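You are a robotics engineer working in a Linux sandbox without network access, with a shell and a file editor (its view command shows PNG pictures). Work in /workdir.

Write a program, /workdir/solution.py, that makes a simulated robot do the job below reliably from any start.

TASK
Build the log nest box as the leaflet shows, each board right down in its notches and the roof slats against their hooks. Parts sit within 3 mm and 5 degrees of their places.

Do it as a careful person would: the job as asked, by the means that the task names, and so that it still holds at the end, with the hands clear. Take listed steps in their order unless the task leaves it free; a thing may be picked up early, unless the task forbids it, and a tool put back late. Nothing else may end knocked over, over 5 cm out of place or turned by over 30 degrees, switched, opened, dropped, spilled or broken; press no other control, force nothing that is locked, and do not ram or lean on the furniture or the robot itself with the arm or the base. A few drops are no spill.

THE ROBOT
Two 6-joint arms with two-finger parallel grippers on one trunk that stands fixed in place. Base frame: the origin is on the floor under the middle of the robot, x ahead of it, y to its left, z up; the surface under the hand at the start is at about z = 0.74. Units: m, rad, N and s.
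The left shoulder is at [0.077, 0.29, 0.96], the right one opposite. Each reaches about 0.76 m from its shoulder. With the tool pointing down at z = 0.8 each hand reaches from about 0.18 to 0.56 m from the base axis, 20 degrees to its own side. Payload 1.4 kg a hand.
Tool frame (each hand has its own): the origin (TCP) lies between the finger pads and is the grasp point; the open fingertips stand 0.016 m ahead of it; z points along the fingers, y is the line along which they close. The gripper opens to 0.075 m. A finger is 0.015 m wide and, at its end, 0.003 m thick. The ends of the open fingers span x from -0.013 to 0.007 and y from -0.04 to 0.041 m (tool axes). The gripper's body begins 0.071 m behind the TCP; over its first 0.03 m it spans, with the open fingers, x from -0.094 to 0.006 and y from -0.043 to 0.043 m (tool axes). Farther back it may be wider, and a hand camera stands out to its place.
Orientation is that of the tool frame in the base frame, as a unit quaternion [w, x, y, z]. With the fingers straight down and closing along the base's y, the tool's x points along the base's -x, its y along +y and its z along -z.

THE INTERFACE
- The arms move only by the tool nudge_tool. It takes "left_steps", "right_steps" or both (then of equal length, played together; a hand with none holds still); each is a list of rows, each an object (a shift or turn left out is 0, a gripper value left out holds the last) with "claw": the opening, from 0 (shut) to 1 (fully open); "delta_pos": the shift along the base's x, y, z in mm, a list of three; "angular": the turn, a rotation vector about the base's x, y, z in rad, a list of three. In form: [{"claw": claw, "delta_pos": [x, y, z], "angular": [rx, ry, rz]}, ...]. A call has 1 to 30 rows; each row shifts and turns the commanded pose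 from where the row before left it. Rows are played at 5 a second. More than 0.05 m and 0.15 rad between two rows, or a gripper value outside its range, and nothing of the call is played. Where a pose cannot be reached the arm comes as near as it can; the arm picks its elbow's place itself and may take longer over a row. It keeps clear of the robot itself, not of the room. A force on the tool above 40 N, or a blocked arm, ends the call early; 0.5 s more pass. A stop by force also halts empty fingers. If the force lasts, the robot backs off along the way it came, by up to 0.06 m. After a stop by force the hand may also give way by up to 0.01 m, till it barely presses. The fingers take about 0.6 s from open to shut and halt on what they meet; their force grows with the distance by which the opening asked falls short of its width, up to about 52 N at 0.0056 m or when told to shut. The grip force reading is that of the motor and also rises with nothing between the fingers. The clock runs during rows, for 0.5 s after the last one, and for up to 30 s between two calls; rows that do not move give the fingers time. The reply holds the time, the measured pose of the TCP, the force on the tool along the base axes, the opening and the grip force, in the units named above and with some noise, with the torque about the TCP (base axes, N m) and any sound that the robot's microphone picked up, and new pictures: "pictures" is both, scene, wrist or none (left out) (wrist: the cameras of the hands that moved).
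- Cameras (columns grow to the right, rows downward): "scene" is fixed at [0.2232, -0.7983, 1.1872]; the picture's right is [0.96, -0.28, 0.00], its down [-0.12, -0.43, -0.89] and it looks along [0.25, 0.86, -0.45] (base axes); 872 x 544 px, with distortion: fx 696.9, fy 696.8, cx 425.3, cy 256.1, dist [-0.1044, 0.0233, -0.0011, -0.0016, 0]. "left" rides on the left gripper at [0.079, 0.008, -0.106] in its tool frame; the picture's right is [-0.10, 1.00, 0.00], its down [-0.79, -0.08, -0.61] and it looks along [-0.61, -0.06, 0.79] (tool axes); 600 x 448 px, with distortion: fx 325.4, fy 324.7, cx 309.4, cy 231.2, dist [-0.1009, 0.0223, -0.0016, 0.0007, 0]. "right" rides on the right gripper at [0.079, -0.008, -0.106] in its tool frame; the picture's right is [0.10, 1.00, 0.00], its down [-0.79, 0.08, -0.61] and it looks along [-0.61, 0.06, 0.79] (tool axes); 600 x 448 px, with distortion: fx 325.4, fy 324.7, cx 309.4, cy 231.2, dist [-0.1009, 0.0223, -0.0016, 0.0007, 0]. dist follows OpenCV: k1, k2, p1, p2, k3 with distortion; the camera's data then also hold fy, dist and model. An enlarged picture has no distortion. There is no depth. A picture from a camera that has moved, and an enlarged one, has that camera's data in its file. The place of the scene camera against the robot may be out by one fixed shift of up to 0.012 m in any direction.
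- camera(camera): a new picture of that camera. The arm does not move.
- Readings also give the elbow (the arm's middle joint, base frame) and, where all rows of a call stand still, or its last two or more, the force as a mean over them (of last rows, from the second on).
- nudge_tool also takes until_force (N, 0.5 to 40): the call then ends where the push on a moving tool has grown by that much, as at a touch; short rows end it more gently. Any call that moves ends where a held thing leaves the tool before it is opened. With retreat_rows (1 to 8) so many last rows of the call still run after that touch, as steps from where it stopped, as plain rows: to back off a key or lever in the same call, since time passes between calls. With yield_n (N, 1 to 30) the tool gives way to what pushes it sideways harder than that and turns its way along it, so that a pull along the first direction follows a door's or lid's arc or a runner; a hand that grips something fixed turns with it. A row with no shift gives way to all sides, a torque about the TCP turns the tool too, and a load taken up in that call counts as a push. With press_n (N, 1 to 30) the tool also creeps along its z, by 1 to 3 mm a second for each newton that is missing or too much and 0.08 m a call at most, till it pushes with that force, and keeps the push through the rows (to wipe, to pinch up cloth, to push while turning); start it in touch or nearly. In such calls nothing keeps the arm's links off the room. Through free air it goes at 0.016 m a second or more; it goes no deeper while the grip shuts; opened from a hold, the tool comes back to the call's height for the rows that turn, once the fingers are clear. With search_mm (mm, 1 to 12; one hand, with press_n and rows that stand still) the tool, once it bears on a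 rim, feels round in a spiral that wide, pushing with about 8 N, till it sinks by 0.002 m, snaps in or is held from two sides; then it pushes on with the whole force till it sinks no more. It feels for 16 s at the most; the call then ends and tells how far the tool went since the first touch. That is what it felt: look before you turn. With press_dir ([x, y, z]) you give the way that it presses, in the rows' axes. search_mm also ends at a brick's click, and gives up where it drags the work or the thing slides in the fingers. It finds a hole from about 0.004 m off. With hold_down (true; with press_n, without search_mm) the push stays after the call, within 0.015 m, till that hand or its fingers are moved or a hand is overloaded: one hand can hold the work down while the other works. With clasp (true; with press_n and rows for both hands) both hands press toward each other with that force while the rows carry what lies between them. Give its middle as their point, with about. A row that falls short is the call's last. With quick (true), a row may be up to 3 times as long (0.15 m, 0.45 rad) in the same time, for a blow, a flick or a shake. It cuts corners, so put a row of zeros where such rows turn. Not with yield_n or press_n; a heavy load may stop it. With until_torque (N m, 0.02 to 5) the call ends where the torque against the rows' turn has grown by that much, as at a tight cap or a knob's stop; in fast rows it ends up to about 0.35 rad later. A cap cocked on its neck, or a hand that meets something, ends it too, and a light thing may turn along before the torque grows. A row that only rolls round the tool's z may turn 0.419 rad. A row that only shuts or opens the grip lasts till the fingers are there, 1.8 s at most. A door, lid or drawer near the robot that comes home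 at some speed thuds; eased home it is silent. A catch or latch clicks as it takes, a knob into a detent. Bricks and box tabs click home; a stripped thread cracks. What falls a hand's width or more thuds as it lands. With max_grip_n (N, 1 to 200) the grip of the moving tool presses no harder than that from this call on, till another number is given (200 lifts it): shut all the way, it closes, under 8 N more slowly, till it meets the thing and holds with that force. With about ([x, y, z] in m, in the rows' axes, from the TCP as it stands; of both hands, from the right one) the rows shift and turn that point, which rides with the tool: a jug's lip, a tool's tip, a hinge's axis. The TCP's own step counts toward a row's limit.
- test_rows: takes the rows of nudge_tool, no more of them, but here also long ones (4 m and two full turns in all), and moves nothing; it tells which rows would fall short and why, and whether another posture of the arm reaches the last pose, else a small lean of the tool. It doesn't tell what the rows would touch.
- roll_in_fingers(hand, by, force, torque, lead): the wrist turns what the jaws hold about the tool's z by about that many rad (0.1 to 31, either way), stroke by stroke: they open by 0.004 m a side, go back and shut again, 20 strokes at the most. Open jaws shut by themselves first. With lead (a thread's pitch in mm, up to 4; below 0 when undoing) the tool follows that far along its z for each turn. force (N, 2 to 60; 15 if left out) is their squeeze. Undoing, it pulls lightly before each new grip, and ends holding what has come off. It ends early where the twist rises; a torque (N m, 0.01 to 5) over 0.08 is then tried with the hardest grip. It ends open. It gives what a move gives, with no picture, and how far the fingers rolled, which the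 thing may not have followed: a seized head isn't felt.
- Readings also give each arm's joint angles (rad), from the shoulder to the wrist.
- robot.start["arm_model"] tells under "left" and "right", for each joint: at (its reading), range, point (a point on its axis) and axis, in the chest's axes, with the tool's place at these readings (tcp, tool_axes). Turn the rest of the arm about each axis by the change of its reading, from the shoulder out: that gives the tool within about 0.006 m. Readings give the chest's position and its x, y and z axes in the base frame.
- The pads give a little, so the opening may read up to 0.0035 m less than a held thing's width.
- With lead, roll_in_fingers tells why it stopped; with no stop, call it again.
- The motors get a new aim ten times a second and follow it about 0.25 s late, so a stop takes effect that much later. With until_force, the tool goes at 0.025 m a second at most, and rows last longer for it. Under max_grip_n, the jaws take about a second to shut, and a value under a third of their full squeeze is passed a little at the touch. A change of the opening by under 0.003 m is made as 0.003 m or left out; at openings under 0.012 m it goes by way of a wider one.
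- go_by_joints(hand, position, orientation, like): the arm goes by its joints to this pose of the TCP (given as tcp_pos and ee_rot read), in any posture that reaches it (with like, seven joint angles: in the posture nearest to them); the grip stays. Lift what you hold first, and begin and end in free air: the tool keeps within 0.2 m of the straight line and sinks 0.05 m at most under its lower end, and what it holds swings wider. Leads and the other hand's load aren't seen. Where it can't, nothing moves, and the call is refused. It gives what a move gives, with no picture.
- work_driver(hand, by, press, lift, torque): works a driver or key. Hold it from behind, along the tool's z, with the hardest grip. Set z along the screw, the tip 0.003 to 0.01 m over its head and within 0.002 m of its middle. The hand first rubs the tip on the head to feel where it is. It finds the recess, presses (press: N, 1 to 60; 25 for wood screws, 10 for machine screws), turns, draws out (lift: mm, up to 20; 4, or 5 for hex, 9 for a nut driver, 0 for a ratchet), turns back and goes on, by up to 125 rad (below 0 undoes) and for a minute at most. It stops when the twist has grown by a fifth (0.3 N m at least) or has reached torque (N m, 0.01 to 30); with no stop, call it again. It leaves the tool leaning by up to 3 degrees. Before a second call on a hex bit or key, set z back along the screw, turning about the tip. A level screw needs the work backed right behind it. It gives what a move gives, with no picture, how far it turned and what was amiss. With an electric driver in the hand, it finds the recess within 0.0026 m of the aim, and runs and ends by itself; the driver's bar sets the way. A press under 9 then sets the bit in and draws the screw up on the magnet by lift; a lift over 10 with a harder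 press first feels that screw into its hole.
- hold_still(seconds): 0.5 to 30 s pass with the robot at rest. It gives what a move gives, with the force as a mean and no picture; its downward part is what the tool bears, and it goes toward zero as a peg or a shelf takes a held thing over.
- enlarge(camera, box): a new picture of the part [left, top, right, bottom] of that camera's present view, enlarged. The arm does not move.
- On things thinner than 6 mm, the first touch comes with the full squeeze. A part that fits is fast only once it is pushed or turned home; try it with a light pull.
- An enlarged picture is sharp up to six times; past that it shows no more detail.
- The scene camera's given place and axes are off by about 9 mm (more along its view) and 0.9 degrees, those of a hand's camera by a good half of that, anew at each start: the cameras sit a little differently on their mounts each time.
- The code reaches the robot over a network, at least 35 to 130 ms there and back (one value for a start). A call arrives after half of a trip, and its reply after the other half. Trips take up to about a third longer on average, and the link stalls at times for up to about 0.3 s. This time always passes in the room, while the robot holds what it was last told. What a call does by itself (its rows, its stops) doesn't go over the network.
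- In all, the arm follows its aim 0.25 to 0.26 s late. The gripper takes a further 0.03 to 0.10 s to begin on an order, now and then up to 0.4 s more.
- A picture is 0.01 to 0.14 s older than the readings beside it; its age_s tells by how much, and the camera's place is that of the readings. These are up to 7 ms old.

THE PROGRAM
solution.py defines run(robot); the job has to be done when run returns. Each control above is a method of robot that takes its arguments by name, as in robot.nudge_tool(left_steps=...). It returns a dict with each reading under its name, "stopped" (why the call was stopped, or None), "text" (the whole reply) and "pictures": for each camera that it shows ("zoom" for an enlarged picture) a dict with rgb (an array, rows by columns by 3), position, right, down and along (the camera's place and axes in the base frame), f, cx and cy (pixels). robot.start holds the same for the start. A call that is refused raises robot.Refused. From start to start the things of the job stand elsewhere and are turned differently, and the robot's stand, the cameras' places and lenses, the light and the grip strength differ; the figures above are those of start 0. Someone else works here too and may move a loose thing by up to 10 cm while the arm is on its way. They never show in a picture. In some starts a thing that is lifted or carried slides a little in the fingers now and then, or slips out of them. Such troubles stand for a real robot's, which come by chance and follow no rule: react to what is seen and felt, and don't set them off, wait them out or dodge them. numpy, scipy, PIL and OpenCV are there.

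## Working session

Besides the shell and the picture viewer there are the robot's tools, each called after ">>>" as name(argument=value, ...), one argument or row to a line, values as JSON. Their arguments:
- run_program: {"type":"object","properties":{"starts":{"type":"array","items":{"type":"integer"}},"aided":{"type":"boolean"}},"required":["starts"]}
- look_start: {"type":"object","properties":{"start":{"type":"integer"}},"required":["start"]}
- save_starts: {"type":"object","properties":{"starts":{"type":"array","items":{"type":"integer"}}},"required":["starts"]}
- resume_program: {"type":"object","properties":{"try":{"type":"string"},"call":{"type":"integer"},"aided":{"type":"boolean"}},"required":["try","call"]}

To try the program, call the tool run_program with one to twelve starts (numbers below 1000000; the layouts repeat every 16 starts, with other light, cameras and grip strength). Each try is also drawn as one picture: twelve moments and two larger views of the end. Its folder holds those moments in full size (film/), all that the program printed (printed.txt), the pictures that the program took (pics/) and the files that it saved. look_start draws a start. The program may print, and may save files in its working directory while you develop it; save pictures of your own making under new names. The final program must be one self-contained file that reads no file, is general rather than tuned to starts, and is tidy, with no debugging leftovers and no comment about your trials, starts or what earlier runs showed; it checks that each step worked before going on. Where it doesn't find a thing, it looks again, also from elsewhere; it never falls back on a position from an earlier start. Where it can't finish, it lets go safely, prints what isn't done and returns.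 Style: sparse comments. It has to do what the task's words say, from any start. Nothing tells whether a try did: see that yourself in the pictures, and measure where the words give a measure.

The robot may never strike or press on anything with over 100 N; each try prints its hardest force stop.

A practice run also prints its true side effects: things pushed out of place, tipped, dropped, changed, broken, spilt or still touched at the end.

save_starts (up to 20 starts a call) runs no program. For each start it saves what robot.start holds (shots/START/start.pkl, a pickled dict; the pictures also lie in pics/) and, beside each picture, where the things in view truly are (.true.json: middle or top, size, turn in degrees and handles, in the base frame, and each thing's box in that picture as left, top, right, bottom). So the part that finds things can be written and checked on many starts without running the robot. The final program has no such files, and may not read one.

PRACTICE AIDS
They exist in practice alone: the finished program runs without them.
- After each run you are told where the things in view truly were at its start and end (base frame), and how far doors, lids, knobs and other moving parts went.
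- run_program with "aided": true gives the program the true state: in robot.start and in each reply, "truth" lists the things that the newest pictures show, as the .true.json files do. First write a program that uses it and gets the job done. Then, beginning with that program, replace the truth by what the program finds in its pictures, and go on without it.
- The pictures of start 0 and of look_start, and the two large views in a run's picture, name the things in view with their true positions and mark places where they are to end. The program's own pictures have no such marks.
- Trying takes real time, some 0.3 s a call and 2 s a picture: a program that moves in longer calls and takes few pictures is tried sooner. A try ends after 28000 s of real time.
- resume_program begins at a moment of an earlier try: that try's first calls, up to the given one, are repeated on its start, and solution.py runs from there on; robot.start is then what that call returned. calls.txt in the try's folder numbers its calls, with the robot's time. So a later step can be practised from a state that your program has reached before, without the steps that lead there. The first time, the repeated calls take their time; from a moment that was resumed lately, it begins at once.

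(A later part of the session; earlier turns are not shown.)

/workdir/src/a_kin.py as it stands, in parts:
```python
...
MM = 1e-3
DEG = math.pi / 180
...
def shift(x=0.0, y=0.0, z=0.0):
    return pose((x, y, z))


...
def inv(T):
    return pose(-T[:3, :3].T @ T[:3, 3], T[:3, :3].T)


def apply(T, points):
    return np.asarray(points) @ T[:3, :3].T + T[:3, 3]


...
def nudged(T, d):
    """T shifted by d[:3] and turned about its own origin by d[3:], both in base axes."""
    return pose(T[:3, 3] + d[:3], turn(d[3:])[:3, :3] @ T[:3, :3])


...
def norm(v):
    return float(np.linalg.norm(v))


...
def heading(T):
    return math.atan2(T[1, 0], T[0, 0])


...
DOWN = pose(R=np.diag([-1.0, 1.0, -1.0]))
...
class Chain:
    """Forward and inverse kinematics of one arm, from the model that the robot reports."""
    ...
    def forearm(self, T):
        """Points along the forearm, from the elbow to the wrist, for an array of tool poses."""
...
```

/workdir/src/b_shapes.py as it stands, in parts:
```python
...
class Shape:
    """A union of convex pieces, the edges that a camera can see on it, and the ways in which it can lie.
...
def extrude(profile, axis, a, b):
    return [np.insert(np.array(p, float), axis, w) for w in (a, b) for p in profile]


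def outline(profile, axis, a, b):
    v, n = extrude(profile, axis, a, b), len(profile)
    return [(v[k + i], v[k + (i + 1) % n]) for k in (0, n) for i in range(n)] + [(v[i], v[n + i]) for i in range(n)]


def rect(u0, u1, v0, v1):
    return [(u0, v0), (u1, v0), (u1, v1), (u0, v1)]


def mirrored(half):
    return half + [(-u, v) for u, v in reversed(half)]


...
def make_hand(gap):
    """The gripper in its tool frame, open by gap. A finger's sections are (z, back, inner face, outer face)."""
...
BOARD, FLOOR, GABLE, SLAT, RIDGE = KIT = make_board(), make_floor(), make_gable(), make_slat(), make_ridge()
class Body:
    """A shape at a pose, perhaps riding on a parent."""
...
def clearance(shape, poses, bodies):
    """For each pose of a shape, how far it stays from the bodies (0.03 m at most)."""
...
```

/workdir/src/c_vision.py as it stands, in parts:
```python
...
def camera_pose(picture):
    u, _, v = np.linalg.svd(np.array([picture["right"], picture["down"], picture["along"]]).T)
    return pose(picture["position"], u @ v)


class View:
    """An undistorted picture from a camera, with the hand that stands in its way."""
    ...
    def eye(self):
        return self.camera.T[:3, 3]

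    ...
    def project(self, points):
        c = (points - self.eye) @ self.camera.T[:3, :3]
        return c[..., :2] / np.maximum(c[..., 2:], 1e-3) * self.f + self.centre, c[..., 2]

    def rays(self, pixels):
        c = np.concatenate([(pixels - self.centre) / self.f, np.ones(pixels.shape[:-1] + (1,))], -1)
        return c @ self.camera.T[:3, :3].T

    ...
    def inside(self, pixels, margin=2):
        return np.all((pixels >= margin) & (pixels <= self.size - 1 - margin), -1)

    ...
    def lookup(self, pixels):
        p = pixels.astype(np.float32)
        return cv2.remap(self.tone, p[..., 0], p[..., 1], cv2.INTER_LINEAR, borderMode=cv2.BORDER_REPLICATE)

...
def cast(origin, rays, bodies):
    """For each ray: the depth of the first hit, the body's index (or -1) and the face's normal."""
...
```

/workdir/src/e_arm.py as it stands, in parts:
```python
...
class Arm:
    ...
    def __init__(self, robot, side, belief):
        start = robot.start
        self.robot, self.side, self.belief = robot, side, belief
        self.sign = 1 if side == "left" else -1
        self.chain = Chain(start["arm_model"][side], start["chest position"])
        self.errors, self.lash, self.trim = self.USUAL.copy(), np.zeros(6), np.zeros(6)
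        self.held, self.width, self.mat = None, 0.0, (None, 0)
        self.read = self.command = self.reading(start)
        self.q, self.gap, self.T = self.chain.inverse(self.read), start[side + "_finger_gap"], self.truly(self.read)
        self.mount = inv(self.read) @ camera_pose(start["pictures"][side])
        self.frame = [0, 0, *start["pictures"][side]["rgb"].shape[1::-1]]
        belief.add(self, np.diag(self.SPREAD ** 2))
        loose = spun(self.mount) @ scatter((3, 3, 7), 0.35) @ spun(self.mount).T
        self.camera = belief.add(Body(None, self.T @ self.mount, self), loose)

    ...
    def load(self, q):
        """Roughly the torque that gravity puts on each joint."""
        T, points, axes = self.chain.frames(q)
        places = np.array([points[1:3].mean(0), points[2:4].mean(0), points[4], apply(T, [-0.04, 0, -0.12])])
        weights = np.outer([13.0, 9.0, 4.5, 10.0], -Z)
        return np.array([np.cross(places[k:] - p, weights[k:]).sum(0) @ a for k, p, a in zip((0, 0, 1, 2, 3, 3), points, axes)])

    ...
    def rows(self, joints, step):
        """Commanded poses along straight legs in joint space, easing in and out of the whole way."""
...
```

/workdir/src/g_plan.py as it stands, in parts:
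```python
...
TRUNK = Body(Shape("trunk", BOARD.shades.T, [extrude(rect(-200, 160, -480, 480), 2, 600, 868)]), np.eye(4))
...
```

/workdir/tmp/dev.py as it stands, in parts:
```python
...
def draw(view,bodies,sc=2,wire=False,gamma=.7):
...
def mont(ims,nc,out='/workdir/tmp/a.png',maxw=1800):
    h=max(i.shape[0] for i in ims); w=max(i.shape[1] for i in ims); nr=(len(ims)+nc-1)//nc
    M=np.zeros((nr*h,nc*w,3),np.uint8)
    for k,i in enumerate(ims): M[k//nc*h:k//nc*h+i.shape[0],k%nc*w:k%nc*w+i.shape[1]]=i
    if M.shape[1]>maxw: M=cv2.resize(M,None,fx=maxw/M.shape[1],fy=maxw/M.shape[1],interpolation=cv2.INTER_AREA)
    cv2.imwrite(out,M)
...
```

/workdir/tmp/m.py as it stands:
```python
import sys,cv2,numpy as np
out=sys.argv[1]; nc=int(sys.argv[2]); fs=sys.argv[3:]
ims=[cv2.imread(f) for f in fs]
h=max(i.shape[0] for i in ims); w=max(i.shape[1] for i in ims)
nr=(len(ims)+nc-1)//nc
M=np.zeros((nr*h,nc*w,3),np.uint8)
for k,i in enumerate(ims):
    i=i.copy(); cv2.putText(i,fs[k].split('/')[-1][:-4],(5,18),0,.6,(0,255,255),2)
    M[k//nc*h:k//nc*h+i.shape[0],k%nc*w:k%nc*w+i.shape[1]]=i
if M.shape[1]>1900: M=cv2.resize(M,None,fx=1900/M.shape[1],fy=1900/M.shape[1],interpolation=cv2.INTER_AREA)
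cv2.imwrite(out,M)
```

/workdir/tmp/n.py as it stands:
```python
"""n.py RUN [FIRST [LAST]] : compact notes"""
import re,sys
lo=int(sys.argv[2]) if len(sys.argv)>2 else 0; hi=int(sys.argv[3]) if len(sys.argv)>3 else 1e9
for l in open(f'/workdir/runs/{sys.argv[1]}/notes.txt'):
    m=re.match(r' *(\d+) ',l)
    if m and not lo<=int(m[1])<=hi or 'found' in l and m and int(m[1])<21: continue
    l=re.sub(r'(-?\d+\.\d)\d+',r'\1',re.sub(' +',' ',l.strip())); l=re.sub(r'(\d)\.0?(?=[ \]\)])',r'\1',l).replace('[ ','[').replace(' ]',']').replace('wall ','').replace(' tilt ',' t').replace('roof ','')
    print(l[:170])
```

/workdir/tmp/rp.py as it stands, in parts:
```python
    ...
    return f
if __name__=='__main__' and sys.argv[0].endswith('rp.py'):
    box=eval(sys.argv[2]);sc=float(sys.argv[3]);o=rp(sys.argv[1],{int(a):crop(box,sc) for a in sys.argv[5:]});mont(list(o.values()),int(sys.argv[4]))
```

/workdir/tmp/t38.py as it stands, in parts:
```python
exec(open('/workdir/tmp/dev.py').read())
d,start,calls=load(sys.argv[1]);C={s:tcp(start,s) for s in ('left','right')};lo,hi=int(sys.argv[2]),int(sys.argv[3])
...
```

```bash
cd /workdir && python tmp/n.py 019_start0 21; ls runs/019_start0 runs/019_start0/pics | tail -60; python -c "
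import pickle
o=pickle.load(open('runs/019_start0/tests.pkl','rb'))
print(len(o))
import collections
k=0
for s,p,t in o:
    if 'body' in t and k<3: print(s,len(p),t[:900]); k+=1
print(o[0][2][:500])
"
```

```text
22 take right ridge (232.5 19.4 750 | 90.5 t0) tool (232.6 3.2 792.1 | -89.5 t10) moved [-0.1 0 -0]
24 gap 41 [0.7 1.7 1.2] [-0.4 -0 -0]
30 shot ridge 180 0 (0, 1, 0) [161, 267, 464, 448]
33 shot ridge 180 0 (0, 1, 0.3) [147, 96, 511, 369]
38 shot ridge 180 50 (0, 1, 0.1) [180, 159, 427, 344]
40 no vantage (0, 1, 0)
40 no vantage (0.3, 1, 0.1)
46 set down (232.4 19.8 750.1 | 90.8 t0) (232.6 19.4 750.1 | 90.5 t0)
48 take right slat (441.7 -233.9 753.9 | 0.6 t0) tool (425.4 -234.1 768.4 | -179.4 t10) moved [-0.2 -0.2 -0]
51 gap 36.9 [0.3 -0.5 0.1] [0 0 -0]
57 shot slat 180 0 (0, 1, 0) [173, 134, 439, 334]
57 no vantage (0, 1, 0.3)
62 shot slat 180 50 (0, 1, 0.1) [177, 209, 443, 409]
64 no vantage (0, 1, 0)
64 no vantage (0.3, 1, 0.1)
70 set down (442.8 -233.7 753.9 | 0.9 t0) (441.9 -233.6 753.9 | 0.5 t0)

runs/019_start0/pics:
000_left.json
000_left.png
000_right.json
000_right.png
000_scene.json
000_scene.png
001_zoom.json
001_zoom.png
002_zoom.json
002_zoom.png
006_zoom.json
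006_zoom.png
009_zoom.json
009_zoom.png
011_zoom.json
011_zoom.png
014_zoom.json
014_zoom.png
018_zoom.json
018_zoom.png
020_zoom.json
020_zoom.png
023_zoom.json
023_zoom.png
025_zoom.json
025_zoom.png
028_zoom.json
028_zoom.png
032_zoom.json
032_zoom.png
036_zoom.json
036_zoom.png
037_zoom.json
037_zoom.png
040_zoom.json
040_zoom.png
041_zoom.json
041_zoom.png
047_zoom.json
047_zoom.png
048_zoom.json
048_zoom.png
058_zoom.json
058_zoom.png
061_zoom.json
061_zoom.png
067_zoom.json
067_zoom.png
071_zoom.json
071_zoom.png
072_zoom.json
072_zoom.png
077_zoom.json
077_zoom.png
078_zoom.json
078_zoom.png
088_zoom.json
088_zoom.png
260
left 29 left hand would fall short: row 17, 18, 19, 20, 21, 22, 23, 24, 25, 26, 27, 28, 29 (row 17: the arm would meet the robot's body; short by 0.004 m and 0.0 rad; no clear posture reaches the last pose from here)
left 29 left hand would fall short: row 25, 26, 27, 28, 29 (row 25: the arm would meet the robot's body; short by 0.01 m and 0.0 rad; no clear posture reaches the last pose from here)
left 21 left hand would fall short: row 15, 16, 17, 18, 19, 20, 21 (row 15: the arm would meet the robot's body; short by 0.008 m and 0.0 rad; no clear posture reaches the last pose from here)
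left hand would fall short: row 17, 18, 19, 20, 21, 22, 23, 24, 25, 26, 27, 28, 29 (row 17: the arm would meet the robot's body; short by 0.004 m and 0.0 rad; no clear posture reaches the last pose from here)
```

```bash
cd /workdir && P=runs/019_start0/pics; python tmp/m.py tmp/a.png 3 $P/037_zoom.png $P/041_zoom.png $P/048_zoom.png $P/072_zoom.png $P/078_zoom.png; python -c "
import cv2;print(cv2.imread('tmp/a.png').shape, cv2.imread('$P/037_zoom.png').shape)"
```

```text
(894, 1800, 3) (447, 600, 3)
```

View /workdir/tmp/a.png

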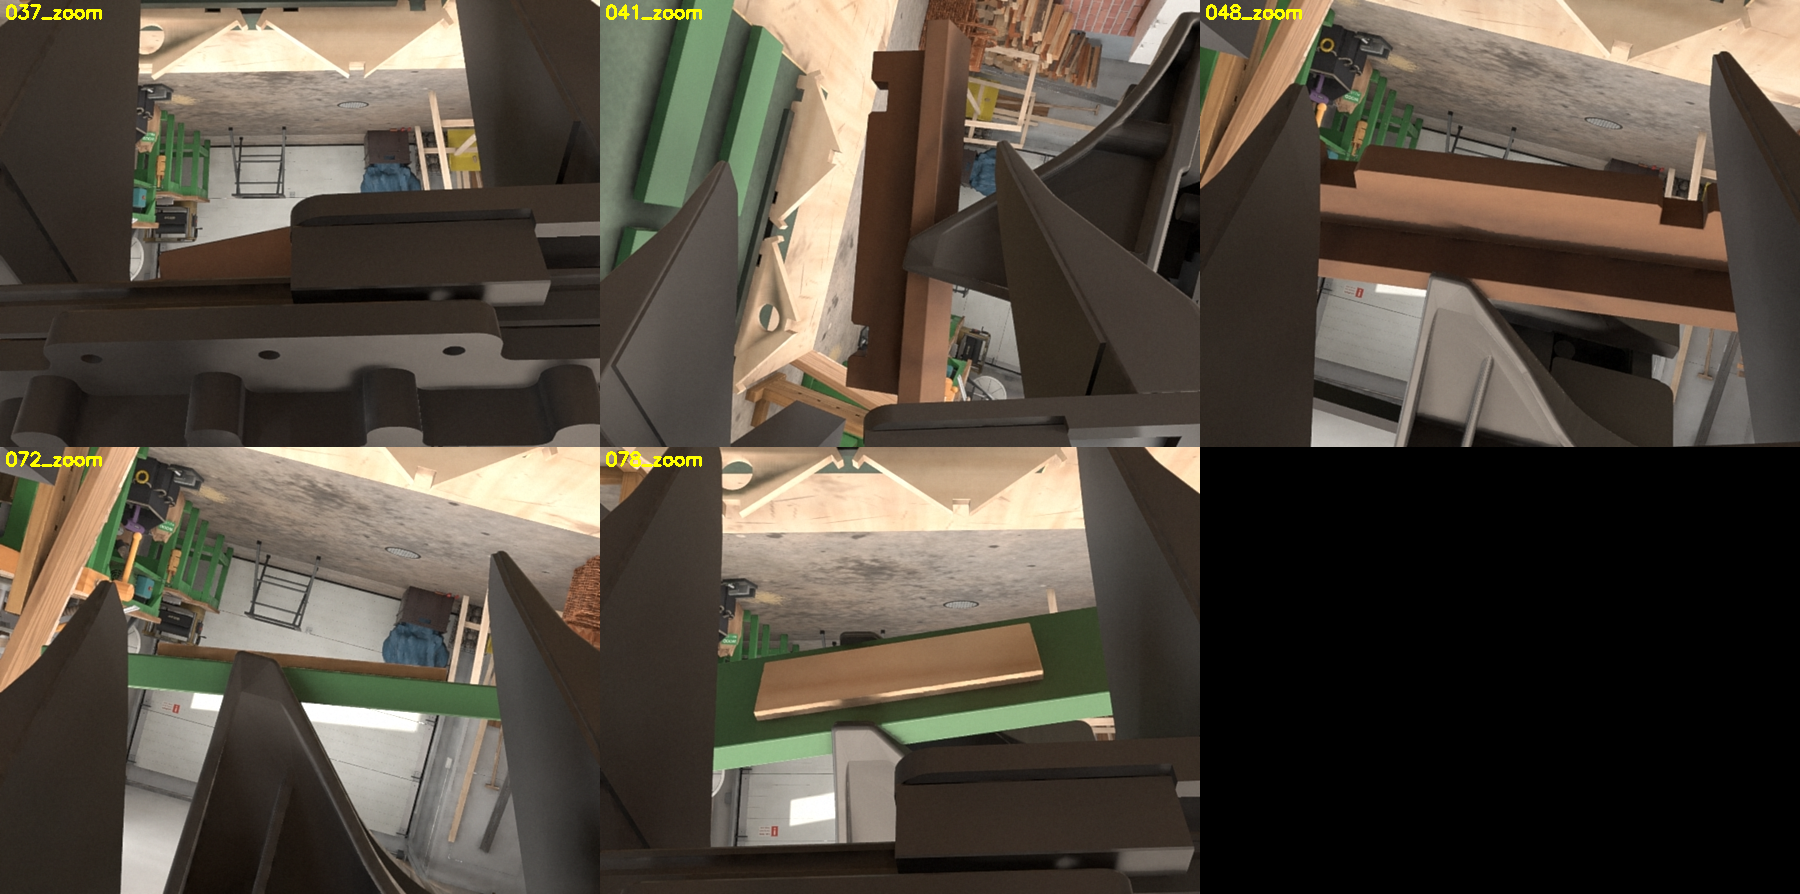

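```bash
cd /workdir && cat > tmp/t39.py <<'EOF'
exec(open('/workdir/tmp/dev.py').read())
d='/workdir/runs/019_start0'
import os
print(sorted(f for f in os.listdir(d) if f.startswith('shot')))
def V(name,shot):
    j=json.load(open(f'{d}/pics/{name}_zoom.json')); T,C,read=pickle.load(open(f'{d}/shot_{shot}.pkl','rb'))
    p={'rgb':cv2.imread(f'{d}/pics/{name}_zoom.png')[...,::-1].copy(),'f':j['f'] if 'f' in j else j['fx'],'cx':j['cx'],'cy':j['cy']}
    return View(p,Body(None,C)),T
if __name__=='__main__':
    ims=[]
    for name,shot,shape,box in (('041',33,RIDGE,(220,0,400,440)),('048',38,RIDGE,(90,110,560,360))):
        v,T=V(name,shot); im=cv2.resize((255*(v.rgb[...,::-1]/255.)**.6).astype(np.uint8),None,fx=3,fy=3,interpolation=cv2.INTER_CUBIC)
        for x in range(0,600,20): cv2.line(im,(x*3+1,box[1]*3),(x*3+1,box[1]*3+8),(0,255,255)); cv2.putText(im,str(x),(x*3,box[1]*3+20),0,.4,(0,255,255))
        for y in range(0,448,20): cv2.line(im,(box[0]*3,y*3+1),(box[0]*3+8,y*3+1),(0,255,255)); cv2.putText(im,str(y),(box[0]*3+8,y*3+4),0,.4,(0,255,255))
        px,_=v.project(apply(T,shape.edges))
        for a,c in px: cv2.line(im,tuple(np.round(a*3+1).astype(int)),tuple(np.round(c*3+1).astype(int)),(255,255,0),1,cv2.LINE_AA)
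        im=im[box[1]*3:box[3]*3,box[0]*3:box[2]*3]
        ims.append(im if name=='048' else cv2.rotate(im,cv2.ROTATE_90_CLOCKWISE))
    mont(ims,1)
EOF
python tmp/t39.py
```

```text
['shot_30.pkl', 'shot_33.pkl', 'shot_38.pkl', 'shot_57.pkl', 'shot_62.pkl']
```

View /workdir/tmp/a.png

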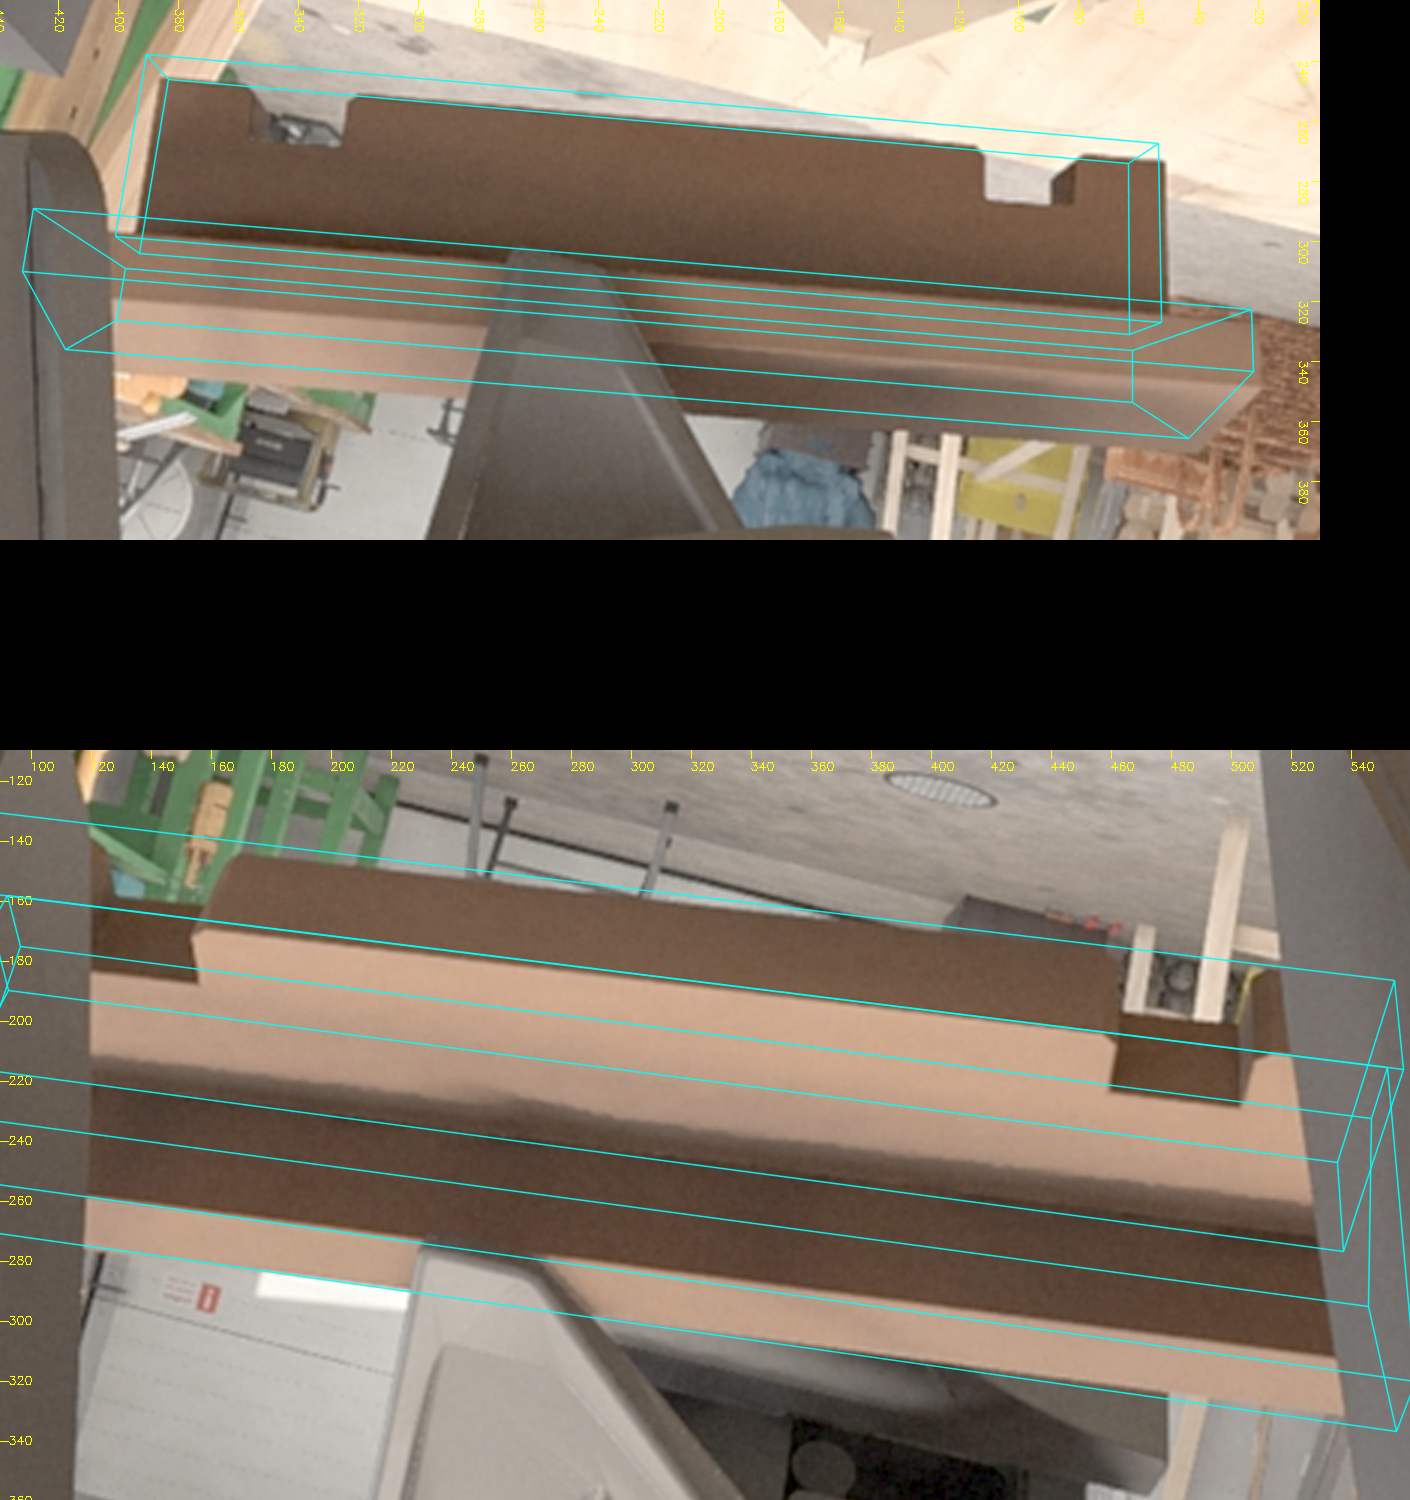

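```bash
cd /workdir && cat > tmp/t40.py <<'EOF'
__name__='x'
exec(open('/workdir/tmp/t39.py').read())
from scipy.optimize import least_squares
def ridge(p):
    under,side,top,half,keel,depth,nw,ch,kt=p
    cap=[(-21,under),(21,under),(21,side),(0,top),(-21,side)]
    n=[(52-nw-ch,0),(52-nw,ch),(52-nw,depth),(52+nw,depth),(52+nw,ch),(52+nw+ch,0)]
    prof=mirrored(n+[(keel,0),(keel,under)])
    pieces=[extrude(cap,0,-half,half)]+[extrude(rect(*s),1,-kt,kt) for s in [(-52+nw,52-nw,0,under),(52+nw,keel,0,under),(-keel,-52-nw,0,under),(-keel,keel,depth,under)]]
    return Shape('r',RIDGE.shades.T,pieces,outline(cap,0,-half,half)+outline(prof,1,-kt,kt))
def slat(p):
    half,th,bl,bw,bt,off=p
    plate,batten=rect(-half,half,-19,19),rect(-bl,bl,off-bw,off+bw)
    return Shape('s',SLAT.shades.T,[extrude(plate,2,0,th),extrude(batten,2,-bt,0)],outline(plate,2,0,th)+outline(batten,2,-bt,0))
def sample(v,shape,T,reach,blockers):
    px,_=v.project(apply(T,shape.edges)); n=(np.linalg.norm(px[:,1]-px[:,0],axis=1)/3+.7).astype(int).clip(0,40)
    e=np.repeat(np.arange(len(n)),n); f=(np.arange(len(e))-np.repeat(np.cumsum(n)-n,n)+.5)/n[e]
    P=apply(T,shape.edges[e,0]+f[:,None]*(shape.edges[e,1]-shape.edges[e,0])); q,dep=v.project(P)
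    t=px[e,1]-px[e,0]; nr=t[:,::-1]*[1,-1]/np.linalg.norm(t,axis=1,keepdims=True)
    k=v.inside(q,6)&(cast(v.eye,v.rays(q),[Body(shape,T)]+blockers)[0]>dep-.0005)
    e,f,q,nr=e[k],f[k],q[k],nr[k]
    o=np.arange(-reach,reach+.01,.25); c=v.lookup(q[:,None]+o[None,:,None]*nr[:,None]); s=np.linalg.norm(c[:,4:]-c[:,:-4],axis=2)
    b=(s*(1-.3*(o[2:-2]/reach)**2)).argmax(1); ok=(b>0)&(b<s.shape[1]-1)&(s.max(1)>.035)
    return e[ok],f[ok],nr[ok],(np.sum(q*nr,1)+o[2:-2][b])[ok]
def fitshape(make,p0,sig,views):
    p0=np.array(p0,float); x=np.r_[p0,np.zeros(6*len(views))]; n=len(p0)
    P=lambda x,k:nudged(views[k][1],x[n+6*k:n+6*k+6]*[MM,MM,MM,DEG,DEG,DEG])
    for reach in (7,5,4,3,2.5,2.5):
        sh=make(x[:n]); S=[sample(v,sh,P(x,k),reach,bl) for k,(v,T,bl) in enumerate(views)]
        J=np.array([make(x[:n]+.01*e).edges-sh.edges for e in np.eye(n)])*100; x0=x.copy()
        def res(x):
            E=sh.edges+np.tensordot(x[:n]-x0[:n],J,1); r=[(x[:n]-p0)/sig,x[n:]/np.tile([2,2,2,1,1,1],len(views))]
            for k,((v,T,bl),(e,f,nr,c)) in enumerate(zip(views,S)):
                r.append(np.sum(v.project(apply(P(x,k),E[e,0]+f[:,None]*(E[e,1]-E[e,0])))[0]*nr,1)-c)
            return np.concatenate(r)
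        x=least_squares(res,x,loss='cauchy',f_scale=reach/4).x; print(x[:n])
    ims=[]
    for k,(v,T,bl) in enumerate(views):
        sh=make(x[:n]); e,f,nr,c=sample(v,sh,P(x,k),3,bl); q=v.project(apply(P(x,k),sh.edges[e,0]+f[:,None]*(sh.edges[e,1]-sh.edges[e,0])))[0]
        im=draw(v,[],2,gamma=.6)
        for a in q: cv2.circle(im,tuple(np.round((a*2+.5)*16).astype(int)),16,(0,255,255),-1,cv2.LINE_AA,4)
        lo=(q.min(0)*2-20).clip(0).astype(int); hi=(q.max(0)*2+20).astype(int); im=im[lo[1]:hi[1],lo[0]:hi[0]]
        ims.append(im if im.shape[1]>im.shape[0] else cv2.rotate(im,0)); print(x[n+6*k:n+6*k+6])
    return ims
def W(name,shot,shape,g):
    v,T=V(name,shot); cam=v.camera.T
    m=inv(tcp(start,'left'))@camera_pose(start['pictures']['left'])
    return v,T,[Body(make_hand(78),cam@inv(m)),Body(make_hand(72),cam@inv(m))]
_,start,calls=load('019_start0')
a=fitshape(ridge,[25,33,40,78,72,7,6.5,1.5,6],[3,3,3,3,3,3,1,1,.5],[W('041',33,RIDGE,0),W('048',38,RIDGE,0),W('040',33,RIDGE,0),W('047',38,RIDGE,0)])
b=fitshape(slat,[76,10,44,12,4,0],[1,2,3,4,1,3],[W('072',57,SLAT,0),W('078',62,SLAT,0),W('071',57,SLAT,0),W('077',62,SLAT,0)])
mont(a[:2]+b[:2],2)
EOF
OMP_NUM_THREADS=1 python tmp/t40.py
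```

```text
['shot_30.pkl', 'shot_33.pkl', 'shot_38.pkl', 'shot_57.pkl', 'shot_62.pkl']
[24.49 33.19 40.28 78.18 71.69  7.6   6.31  1.38  5.86]
[24.48 33.39 40.44 78.05 71.65  7.74  6.34  1.2   5.85]
[24.43 33.25 40.52 78.02 71.59  7.77  6.39  1.28  5.84]
[24.46 33.25 40.63 77.95 71.69  7.77  6.38  1.34  5.84]
[24.5  33.26 40.62 78.05 71.74  7.79  6.41  1.39  5.83]
[24.56 33.15 40.63 78.21 71.75  7.77  6.41  1.36  5.83]
[ 2.16 -1.44  2.15  0.64  0.21 -0.09]
[ 1.06 -2.91  0.2  -0.8   0.36  0.08]
[ 2.17 -1.72  1.52  0.6   0.25 -0.43]
[ 0.05 -4.69 -0.54 -2.56  0.09  0.08]
[89.28 15.09 52.76 13.47  2.53 -2.91]
[78.1  12.57 49.63 13.73  1.9  -3.23]
[77.81 12.37 49.41 13.71  1.92 -3.21]
[77.   12.03 48.87 13.64  2.1  -3.08]
[76.43 11.82 48.47 13.63  2.12 -3.02]
[76.47 11.82 48.53 13.61  2.14 -3.04]
[ -1.32   7.46  -0.04  -5.21  -0.67 -26.61]
[  0.77 -22.37  -1.23   2.81   0.82   0.39]
[ 2.36  0.7   2.04 -9.53  0.57  0.02]
[  0.35 -21.13  -0.62   0.2    0.75   2.  ]
```

View /workdir/tmp/a.png

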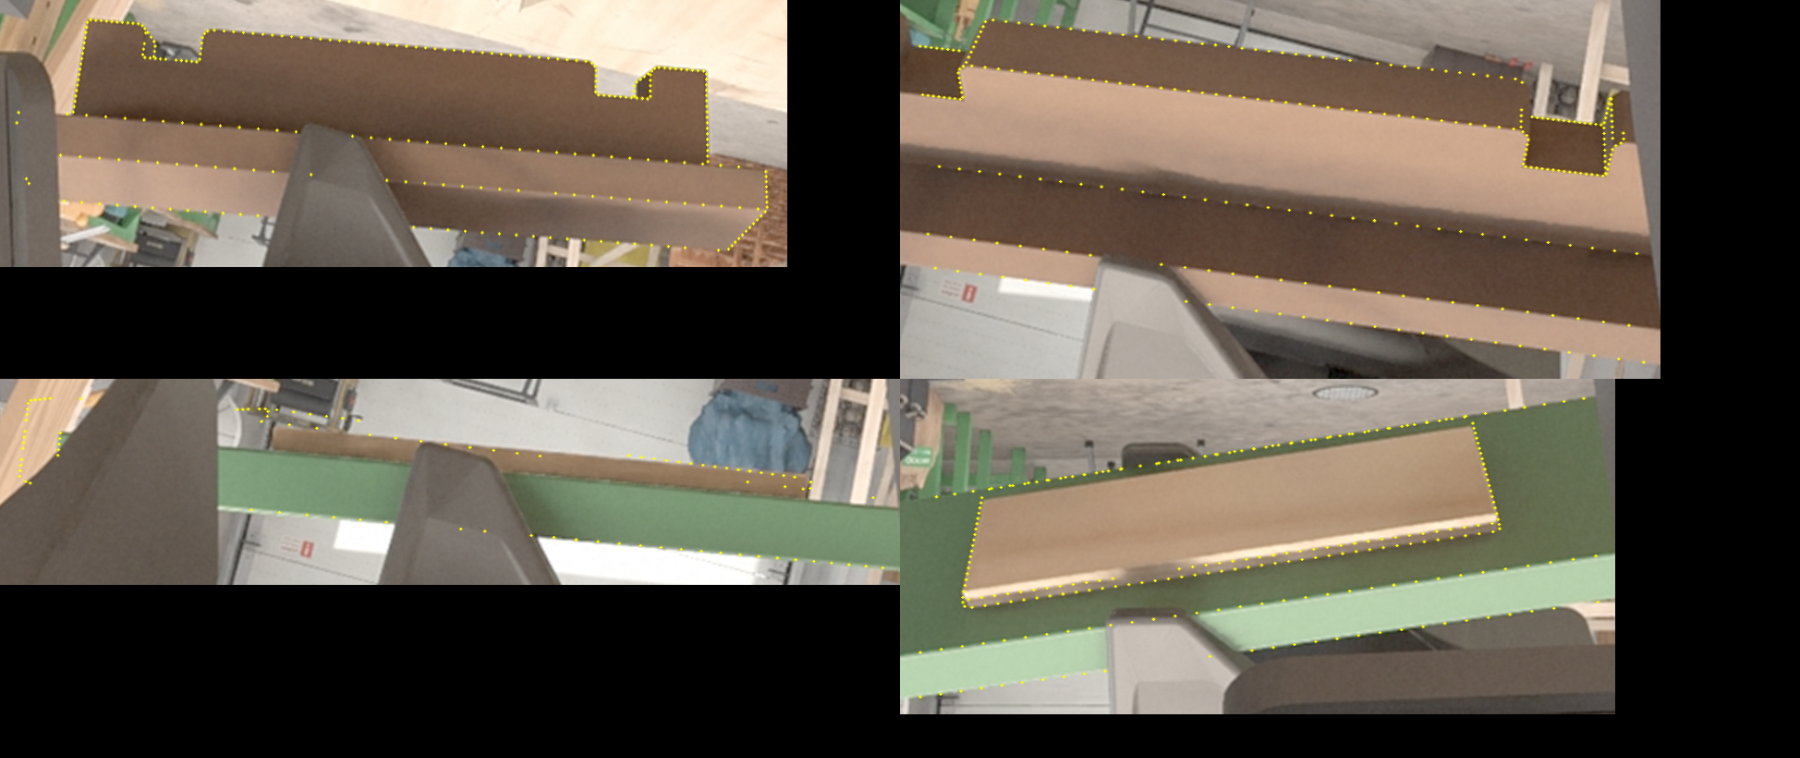

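```bash
cd /workdir && cat > tmp/t41.py <<'EOF'
exec(open('/workdir/tmp/t40.py').read().split("a=fitshape")[0])
ims=[]
for name,shot in (('072',57),('078',62)):
    v,T=V(name,shot); sh=slat([76,10,44,12,4,0]); im=draw(v,[],3,gamma=.6)
    px,_=v.project(apply(T,sh.edges))
    for a,c in px: cv2.line(im,tuple(np.round(a*3+1).astype(int)),tuple(np.round(c*3+1).astype(int)),(255,255,0),1,cv2.LINE_AA)
    for x in range(0,600,20): cv2.putText(im,'|%d'%x,(x*3,500),0,.4,(0,255,255))
    for y in range(0,448,10): cv2.putText(im,'-%d'%y,(330,y*3+4),0,.4,(0,255,255))
    ims.append(im[480:960,300:1600]); print(apply(inv(T),v.eye)*1000,v.f)
mont(ims,1)
EOF
OMP_NUM_THREADS=1 python tmp/t41.py
```

```text
['shot_30.pkl', 'shot_33.pkl', 'shot_38.pkl', 'shot_57.pkl', 'shot_62.pkl']
[ -2.93 221.61   1.69] 705.1
[  24.6   160.54 -152.66] 692.0
```

View /workdir/tmp/a.png

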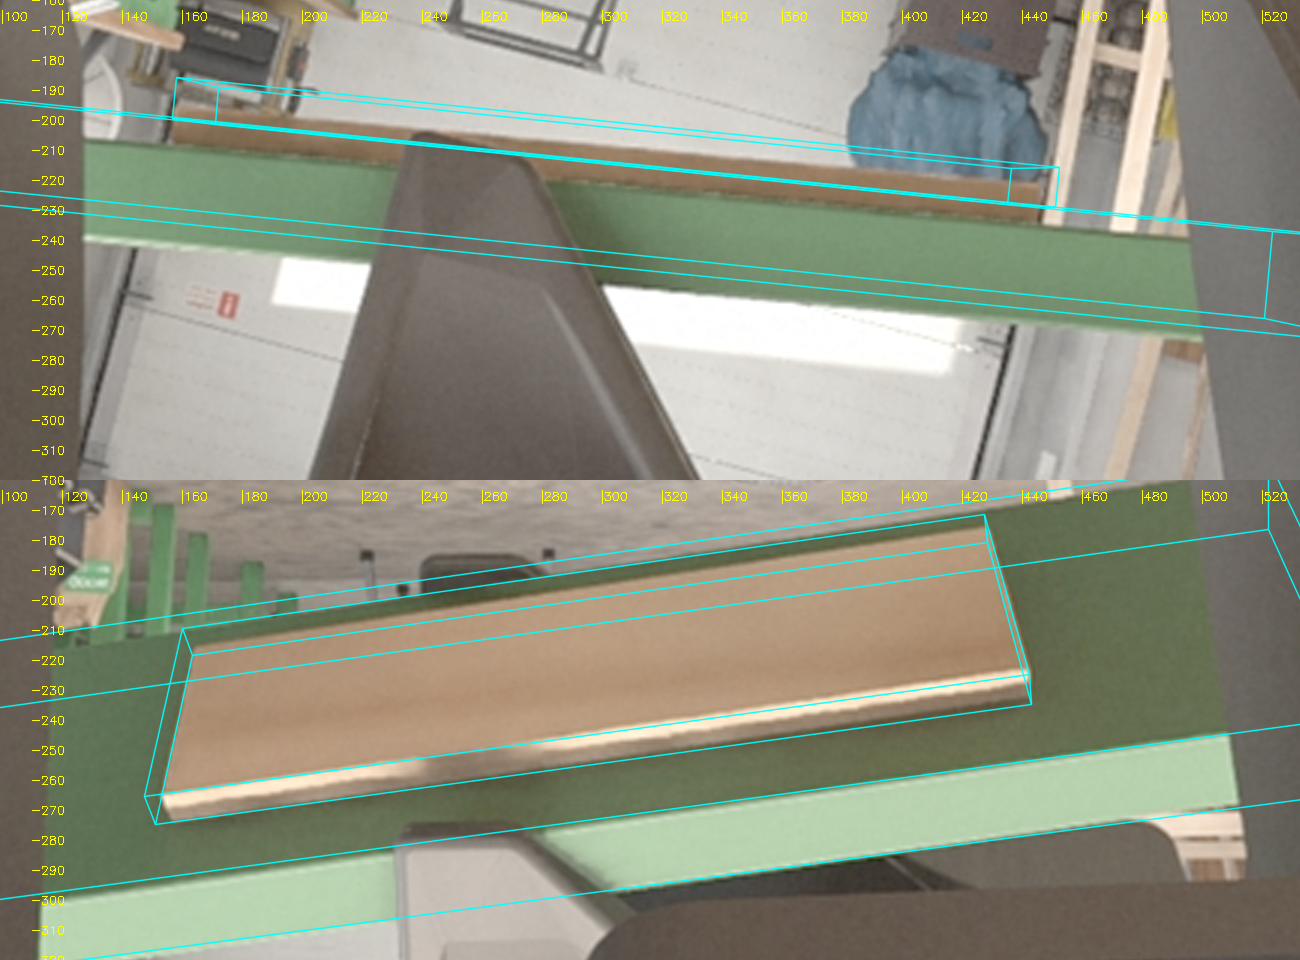

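```bash
cd /workdir && cat > tmp/t42.py <<'EOF'
exec(open('/workdir/tmp/dev.py').read())
import re
d,start,calls=load('019_start0'); o=pickle.load(open(d+'/tests.pkl','rb'))
ch={s:Chain(start['arm_model'][s],start['chest position']) for s in ('left','right')}
hand=make_hand(75); rows=[]
import collections; print(collections.Counter(re.sub(r'[\d.]+','',re.search(r'\(row.*?;',t).group(0)) if '(row' in t else t[:50] for s,p,t in o))
for s,p,t in o:
    m=re.search(r'\(row (\d+): (.*?); short by ([\d.]+) m',t)
    k=int(m[1])-1 if m else len(p)-1
    T=p[k]
    if m and k>8 and 'body' in m[2]: T=shift(float(m[3]))@T
    sg=1 if s=='left' else -1
    P=apply(T,hand.corners); low=P[P[:,2]<0.87]; fa=ch[s].forearm(T[None])[:,0]; w=apply(T,ch[s].wrist_in_tool)
    rows.append((bool(m),k,sg*T[1,3],T[0,3],T[2,3],sg*heading(T@inv(DOWN))/DEG,math.acos(-T[2,2])/DEG,low[:,0].min(),P[:,0].min(),w[0],sg*w[1],w[2],clearance(hand,T[None],[TRUNK])[0]))
R=np.array(rows); np.set_printoptions(precision=3,linewidth=200)
print('k y x z yaw lean lowx minx wrist clear')
F=R[R[:,0]==1]; F=F[np.argsort(F[:,2])]
print(len(F))
for r in F[::2]: print(int(r[1]),*['%d'%(v*1000) for v in r[2:5]],'|','%d %d'%tuple(r[5:7]),'|',*['%d'%(v*1000) for v in r[7:]])
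EOF
OMP_NUM_THREADS=1 python tmp/t42.py
```

```text
Counter({"(row : the arm would meet the robot's body;": 251, 'every row is in reach': 9})
k y x z yaw lean lowx minx wrist clear
251
8 -246 287 780 | 170 24 | 152 119 180 -228 914 -7
9 -213 286 778 | 171 18 | 158 135 193 -199 922 -1
23 -191 223 820 | -80 26 | 160 154 218 -158 988 0
20 -186 250 777 | -51 21 | 144 132 239 -171 948 -19
17 -178 214 777 | -52 11 | 116 109 220 -185 948 -22
21 -166 223 813 | -109 19 | 173 142 228 -154 985 0
24 -156 215 826 | -111 29 | 167 139 231 -115 992 1
11 -150 268 798 | -138 1 | 155 154 231 -182 963 -4
22 -147 194 794 | 15 7 | 164 66 216 -140 965 4
20 -140 182 811 | 15 7 | 163 83 246 -122 970 3
25 -137 197 792 | 21 10 | 72 62 209 -133 964 -5
16 -136 284 834 | -164 21 | 161 122 185 -164 971 1
19 -131 257 770 | -44 17 | 144 133 252 -126 942 -16
20 -130 249 781 | -54 29 | 130 130 224 -94 947 -25
22 -122 224 826 | -140 2 | 174 114 196 -145 994 -4
24 -119 210 823 | -89 17 | 150 148 210 -110 995 -4
22 -112 175 777 | -8 6 | 161 75 238 -121 937 1
9 -109 291 785 | 174 23 | 160 126 185 -100 920 0
22 -104 232 788 | -76 28 | 163 159 223 -64 955 0
26 -92 191 808 | 20 2 | 162 74 226 -79 976 2
15 -81 296 780 | 4 20 | 162 143 281 -83 952 -7
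26 -76 196 827 | 28 13 | 167 60 200 -74 999 0
24 -73 214 788 | -58 3 | 156 129 232 -102 957 -3
26 -64 197 776 | -38 2 | 155 98 238 -97 940 -4
27 -60 186 813 | 29 9 | 158 92 249 -25 970 -1
24 -57 213 812 | -89 1 | 153 151 214 -105 977 -6
24 -52 216 825 | -70 5 | 172 148 226 -78 994 1
25 -45 206 831 | -29 29 | 70 47 168 -24 997 -10
23 -40 223 817 | -104 1 | 150 140 214 -78 984 -1
25 -37 206 822 | -156 24 | 169 126 232 -26 992 0
25 -36 203 821 | -142 31 | 161 127 242 -7 986 -3
23 -31 223 804 | -64 23 | 138 128 212 -7 974 -21
21 -30 240 776 | -46 13 | 132 123 243 -33 948 -27
18 -27 269 785 | -138 1 | 156 155 232 -59 950 -3
22 -21 230 803 | -134 20 | 182 139 242 -8 974 2
14 -17 305 813 | 0 32 | 165 136 253 -17 977 -9
26 -11 197 839 | -33 15 | 165 62 196 -10 1011 0
26 -7 197 838 | 45 10 | 162 113 249 43 994 1
27 -2 187 784 | -27 11 | 160 96 256 -37 938 0
25 7 206 806 | -44 3 | 155 102 231 -15 975 -2
20 11 250 772 | -114 16 | 163 163 252 15 944 3
23 19 218 771 | -83 10 | 154 154 220 5 942 -5
22 22 231 817 | -123 9 | 180 134 223 9 989 1
25 23 202 789 | 54 26 | 162 146 268 115 918 2
15 24 204 789 | -56 29 | 163 153 271 -75 912 3
24 28 216 790 | -64 4 | 155 138 229 1 960 -4
24 31 216 819 | -63 20 | 131 123 209 46 991 -5
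22 36 232 795 | -140 21 | 163 143 249 49 966 3
28 46 179 828 | -16 4 | 161 74 233 31 991 1
24 49 210 776 | 47 5 | 164 121 250 92 938 4
17 52 272 776 | 20 14 | 142 130 273 52 948 -17
23 53 223 831 | -130 7 | 172 121 209 36 1001 0
24 63 215 801 | -126 30 | 168 136 244 101 966 -2
28 70 177 806 | -7 0 | 163 67 222 64 972 3
27 72 183 784 | -23 21 | 156 111 277 31 922 -3
25 77 203 835 | -106 26 | 155 128 213 110 1004 -4
16 83 282 836 | -128 26 | 164 146 212 -5 965 0
25 87 201 839 | -87 0 | 156 139 203 41 1005 -7
23 89 224 782 | -94 10 | 154 154 219 15 938 -5
25 91 193 791 | -37 26 | 159 131 283 22 921 0
24 95 217 809 | -102 14 | 161 140 217 93 981 -4
17 99 277 774 | 37 18 | 155 141 269 92 945 -11
22 100 235 830 | -154 7 | 148 112 176 71 989 1
25 101 201 802 | 15 19 | 66 49 188 97 973 -15
19 106 258 799 | 58 30 | 146 146 234 65 964 -9
24 115 216 780 | -73 4 | 153 153 225 84 949 -6
27 133 188 815 | -32 13 | 159 102 257 89 967 0
25 136 200 775 | 43 13 | 162 120 260 193 925 2
24 147 212 834 | 68 2 | 168 142 226 181 1002 3
26 151 195 772 | -26 3 | 81 78 227 136 941 -9
28 155 173 831 | 5 4 | 161 71 231 161 993 1
23 156 225 828 | -101 3 | 176 145 215 102 991 2
26 165 191 787 | -36 26 | 157 129 283 98 916 -2
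24 173 212 838 | 83 18 | 161 152 223 268 981 0
26 179 197 827 | 51 8 | 159 116 240 232 986 -2
24 181 212 796 | -42 2 | 163 109 240 155 964 3
21 186 238 780 | -104 2 | 155 155 229 150 948 -4
14 191 304 772 | -6 22 | 146 146 281 194 943 -9
23 198 221 780 | 92 2 | 155 155 219 250 944 -4
24 202 215 818 | -121 33 | 168 139 244 249 981 2
21 207 241 778 | -104 22 | 150 150 216 105 914 -9
27 211 188 800 | -30 11 | 160 97 253 173 955 0
24 215 211 827 | -79 20 | 148 143 209 230 998 -2
24 222 217 779 | 62 7 | 163 147 248 280 938 3
22 229 231 831 | 92 24 | 165 164 227 339 964 4
23 233 221 785 | -64 0 | 162 147 241 193 951 2
26 237 193 808 | -27 24 | 164 127 290 186 941 4
21 239 237 810 | 103 2 | 165 155 229 275 978 4
24 246 211 779 | -62 26 | 165 159 264 145 908 5
24 252 209 816 | 78 15 | 152 150 227 337 964 -5
17 255 273 815 | 38 32 | 145 122 232 222 979 -14
19 259 259 778 | 110 19 | 159 159 226 349 921 0
27 260 188 828 | 37 11 | 156 101 249 307 982 -3
18 262 263 819 | -113 18 | 163 158 226 175 962 1
27 265 187 814 | 21 9 | 164 91 253 291 972 4
25 276 202 790 | -9 2 | 188 95 253 267 954 16
25 288 203 837 | -91 26 | 158 139 204 322 1006 -4
20 293 248 839 | -8 15 | 232 102 246 293 1011 30
27 301 185 798 | -17 25 | 161 120 291 267 930 1
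21 303 240 789 | -97 15 | 163 163 229 218 939 3
17 307 277 793 | 15 22 | 140 120 256 301 964 -20
20 315 253 786 | 108 6 | 162 161 234 375 946 1
25 316 201 797 | -61 26 | 156 148 255 217 927 -3
19 318 258 801 | 118 12 | 153 150 221 387 954 -7
23 320 224 790 | -94 6 | 155 154 220 258 950 -4
20 326 245 789 | -102 6 | 163 162 232 265 949 2
25 328 206 773 | -41 1 | 107 107 243 296 939 0
18 330 266 802 | -121 21 | 148 148 213 242 940 -9
19 336 254 812 | 110 5 | 161 160 233 394 973 1
26 341 193 831 | 19 12 | 170 104 269 368 984 10
21 342 238 792 | -105 3 | 155 155 229 309 960 -4
22 345 232 778 | 111 22 | 159 151 241 324 949 0
20 355 249 779 | 105 8 | 161 161 232 421 937 1
14 371 303 799 | 32 33 | 144 144 257 341 962 -8
25 380 201 830 | 52 1 | 162 110 227 413 998 -1
24 385 209 838 | 76 21 | 165 153 234 484 976 2
26 398 197 825 | -40 20 | 162 126 273 333 965 2
19 403 260 771 | 131 27 | 128 116 183 489 898 -25
27 408 187 828 | 24 24 | 159 119 286 452 962 0
25 411 201 805 | -16 18 | 67 50 190 414 976 -10
27 416 186 832 | -19 7 | 164 58 208 409 1003 1
23 417 222 795 | -75 11 | 163 163 241 343 949 3
24 428 210 770 | -23 16 | 79 66 206 430 942 -34
24 429 216 786 | -40 18 | 97 84 207 437 958 -12
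24 442 215 802 | 115 3 | 130 120 201 473 971 -14
28 449 176 836 | 60 15 | 133 80 176 448 1008 -19
```

```bash
cd /workdir && ls shots/1 shots/1/pics; cat tmp/t19.py | head -30; python - <<'EOF'
import json,glob
for n in (1,2,3,4,9,10,15):
    f=glob.glob(f'/workdir/shots/{n}/pics/*scene.true.json')[0]
    j=json.load(open(f))
    L=j if isinstance(j,list) else j.get('things',j)
    print(n,[(t['name'][-5:],[round(v*1000) for v in t['middle']],round(t.get('turn',0))) for t in L if 'board' not in t['name'] or abs(t['middle'][2]-0.77)>0.002 ] if isinstance(L,list) else list(L)[:5])
EOF
python tmp/m.py tmp/a.png 2 runs/008_start17/pics/000_scene.png runs/008_start19/pics/000_scene.png runs/006_start1/pics/000_scene.png runs/006_start3/pics/000_scene.png
```

```text
shots/1:
pics
start.pkl

shots/1/pics:
000_left.json
000_left.png
000_left.true.json
000_right.json
000_right.png
000_right.true.json
000_scene.json
000_scene.png
000_scene.true.json
exec(open('/workdir/tmp/dev.py').read())
def truth(n):
    T={}
    for c in ('scene','left','right'):
        for t in json.load(open(f'shots/{n%16}/pics/000_{c}.true.json'))['things']: T[tuple(t['centre'])]=t
    out=[]
    for t in T.values():
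        x,y,z=t['centre'];nm=t['name'];yaw=t['yaw']*DEG
        if 'floor' in nm: out.append((FLOOR,level(x,y,MAT,yaw)))
        if 'board' in nm and z>.76: out.append((BOARD,level(x,y,MAT+.0198,yaw)))
        if 'gable' in nm: out.append((GABLE,level(x,y,MAT,yaw)))
        if 'slat' in nm: out.append((SLAT,level(x,y,MAT+.004,yaw+math.pi/2)))
        if 'ridge' in nm: print(n,t)
    return out
def grid(view,step=5):
    return np.stack(np.meshgrid(np.arange(3,view.size[0]-3,step),np.arange(3,view.size[1]-3,step)),-1).reshape(-1,2).astype(float)
if __name__=='__main__':
  data=[]
  for n in (17,18,19,22,23,25,27,28):
    d,start,calls=load(f'008_start{n}');r=Fake(start);B=Bench(r)
    for s,T in truth(n): B.belief.add(Body(s,T),scatter((.5,.5,.3),.4))
    k=0
    for i,c in enumerate(calls):
        if c[0]=='nudge_tool':
            arm=B.arms['right_steps' in c[1]];arm.sense(arm.reading(c[2]))
        else:
            arm=B.arms[c[1]['camera']=='right'];r.pic=picture(d,calls,i);v=arm.view();B.see_fingers(v);seen,dbt=B.follow(v)
            if dbt: print(n,k,'doubted',[p.shape.name for p in dbt])
            if k in(2,7) and not any(p.shape is RIDGE for p in B.parts): B.discover(v,[RIDGE]); [show(n,'ridge',p.T) for p in B.parts if p.shape is RIDGE]
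            px=grid(v);bodies=B.parts+v.riders;rays=v.rays(px);dep,idx,nor=cast(v.eye,rays,bodies)Traceback (most recent call last):
  File "<stdin>", line 6, in <module>
KeyError: 'middle'
```

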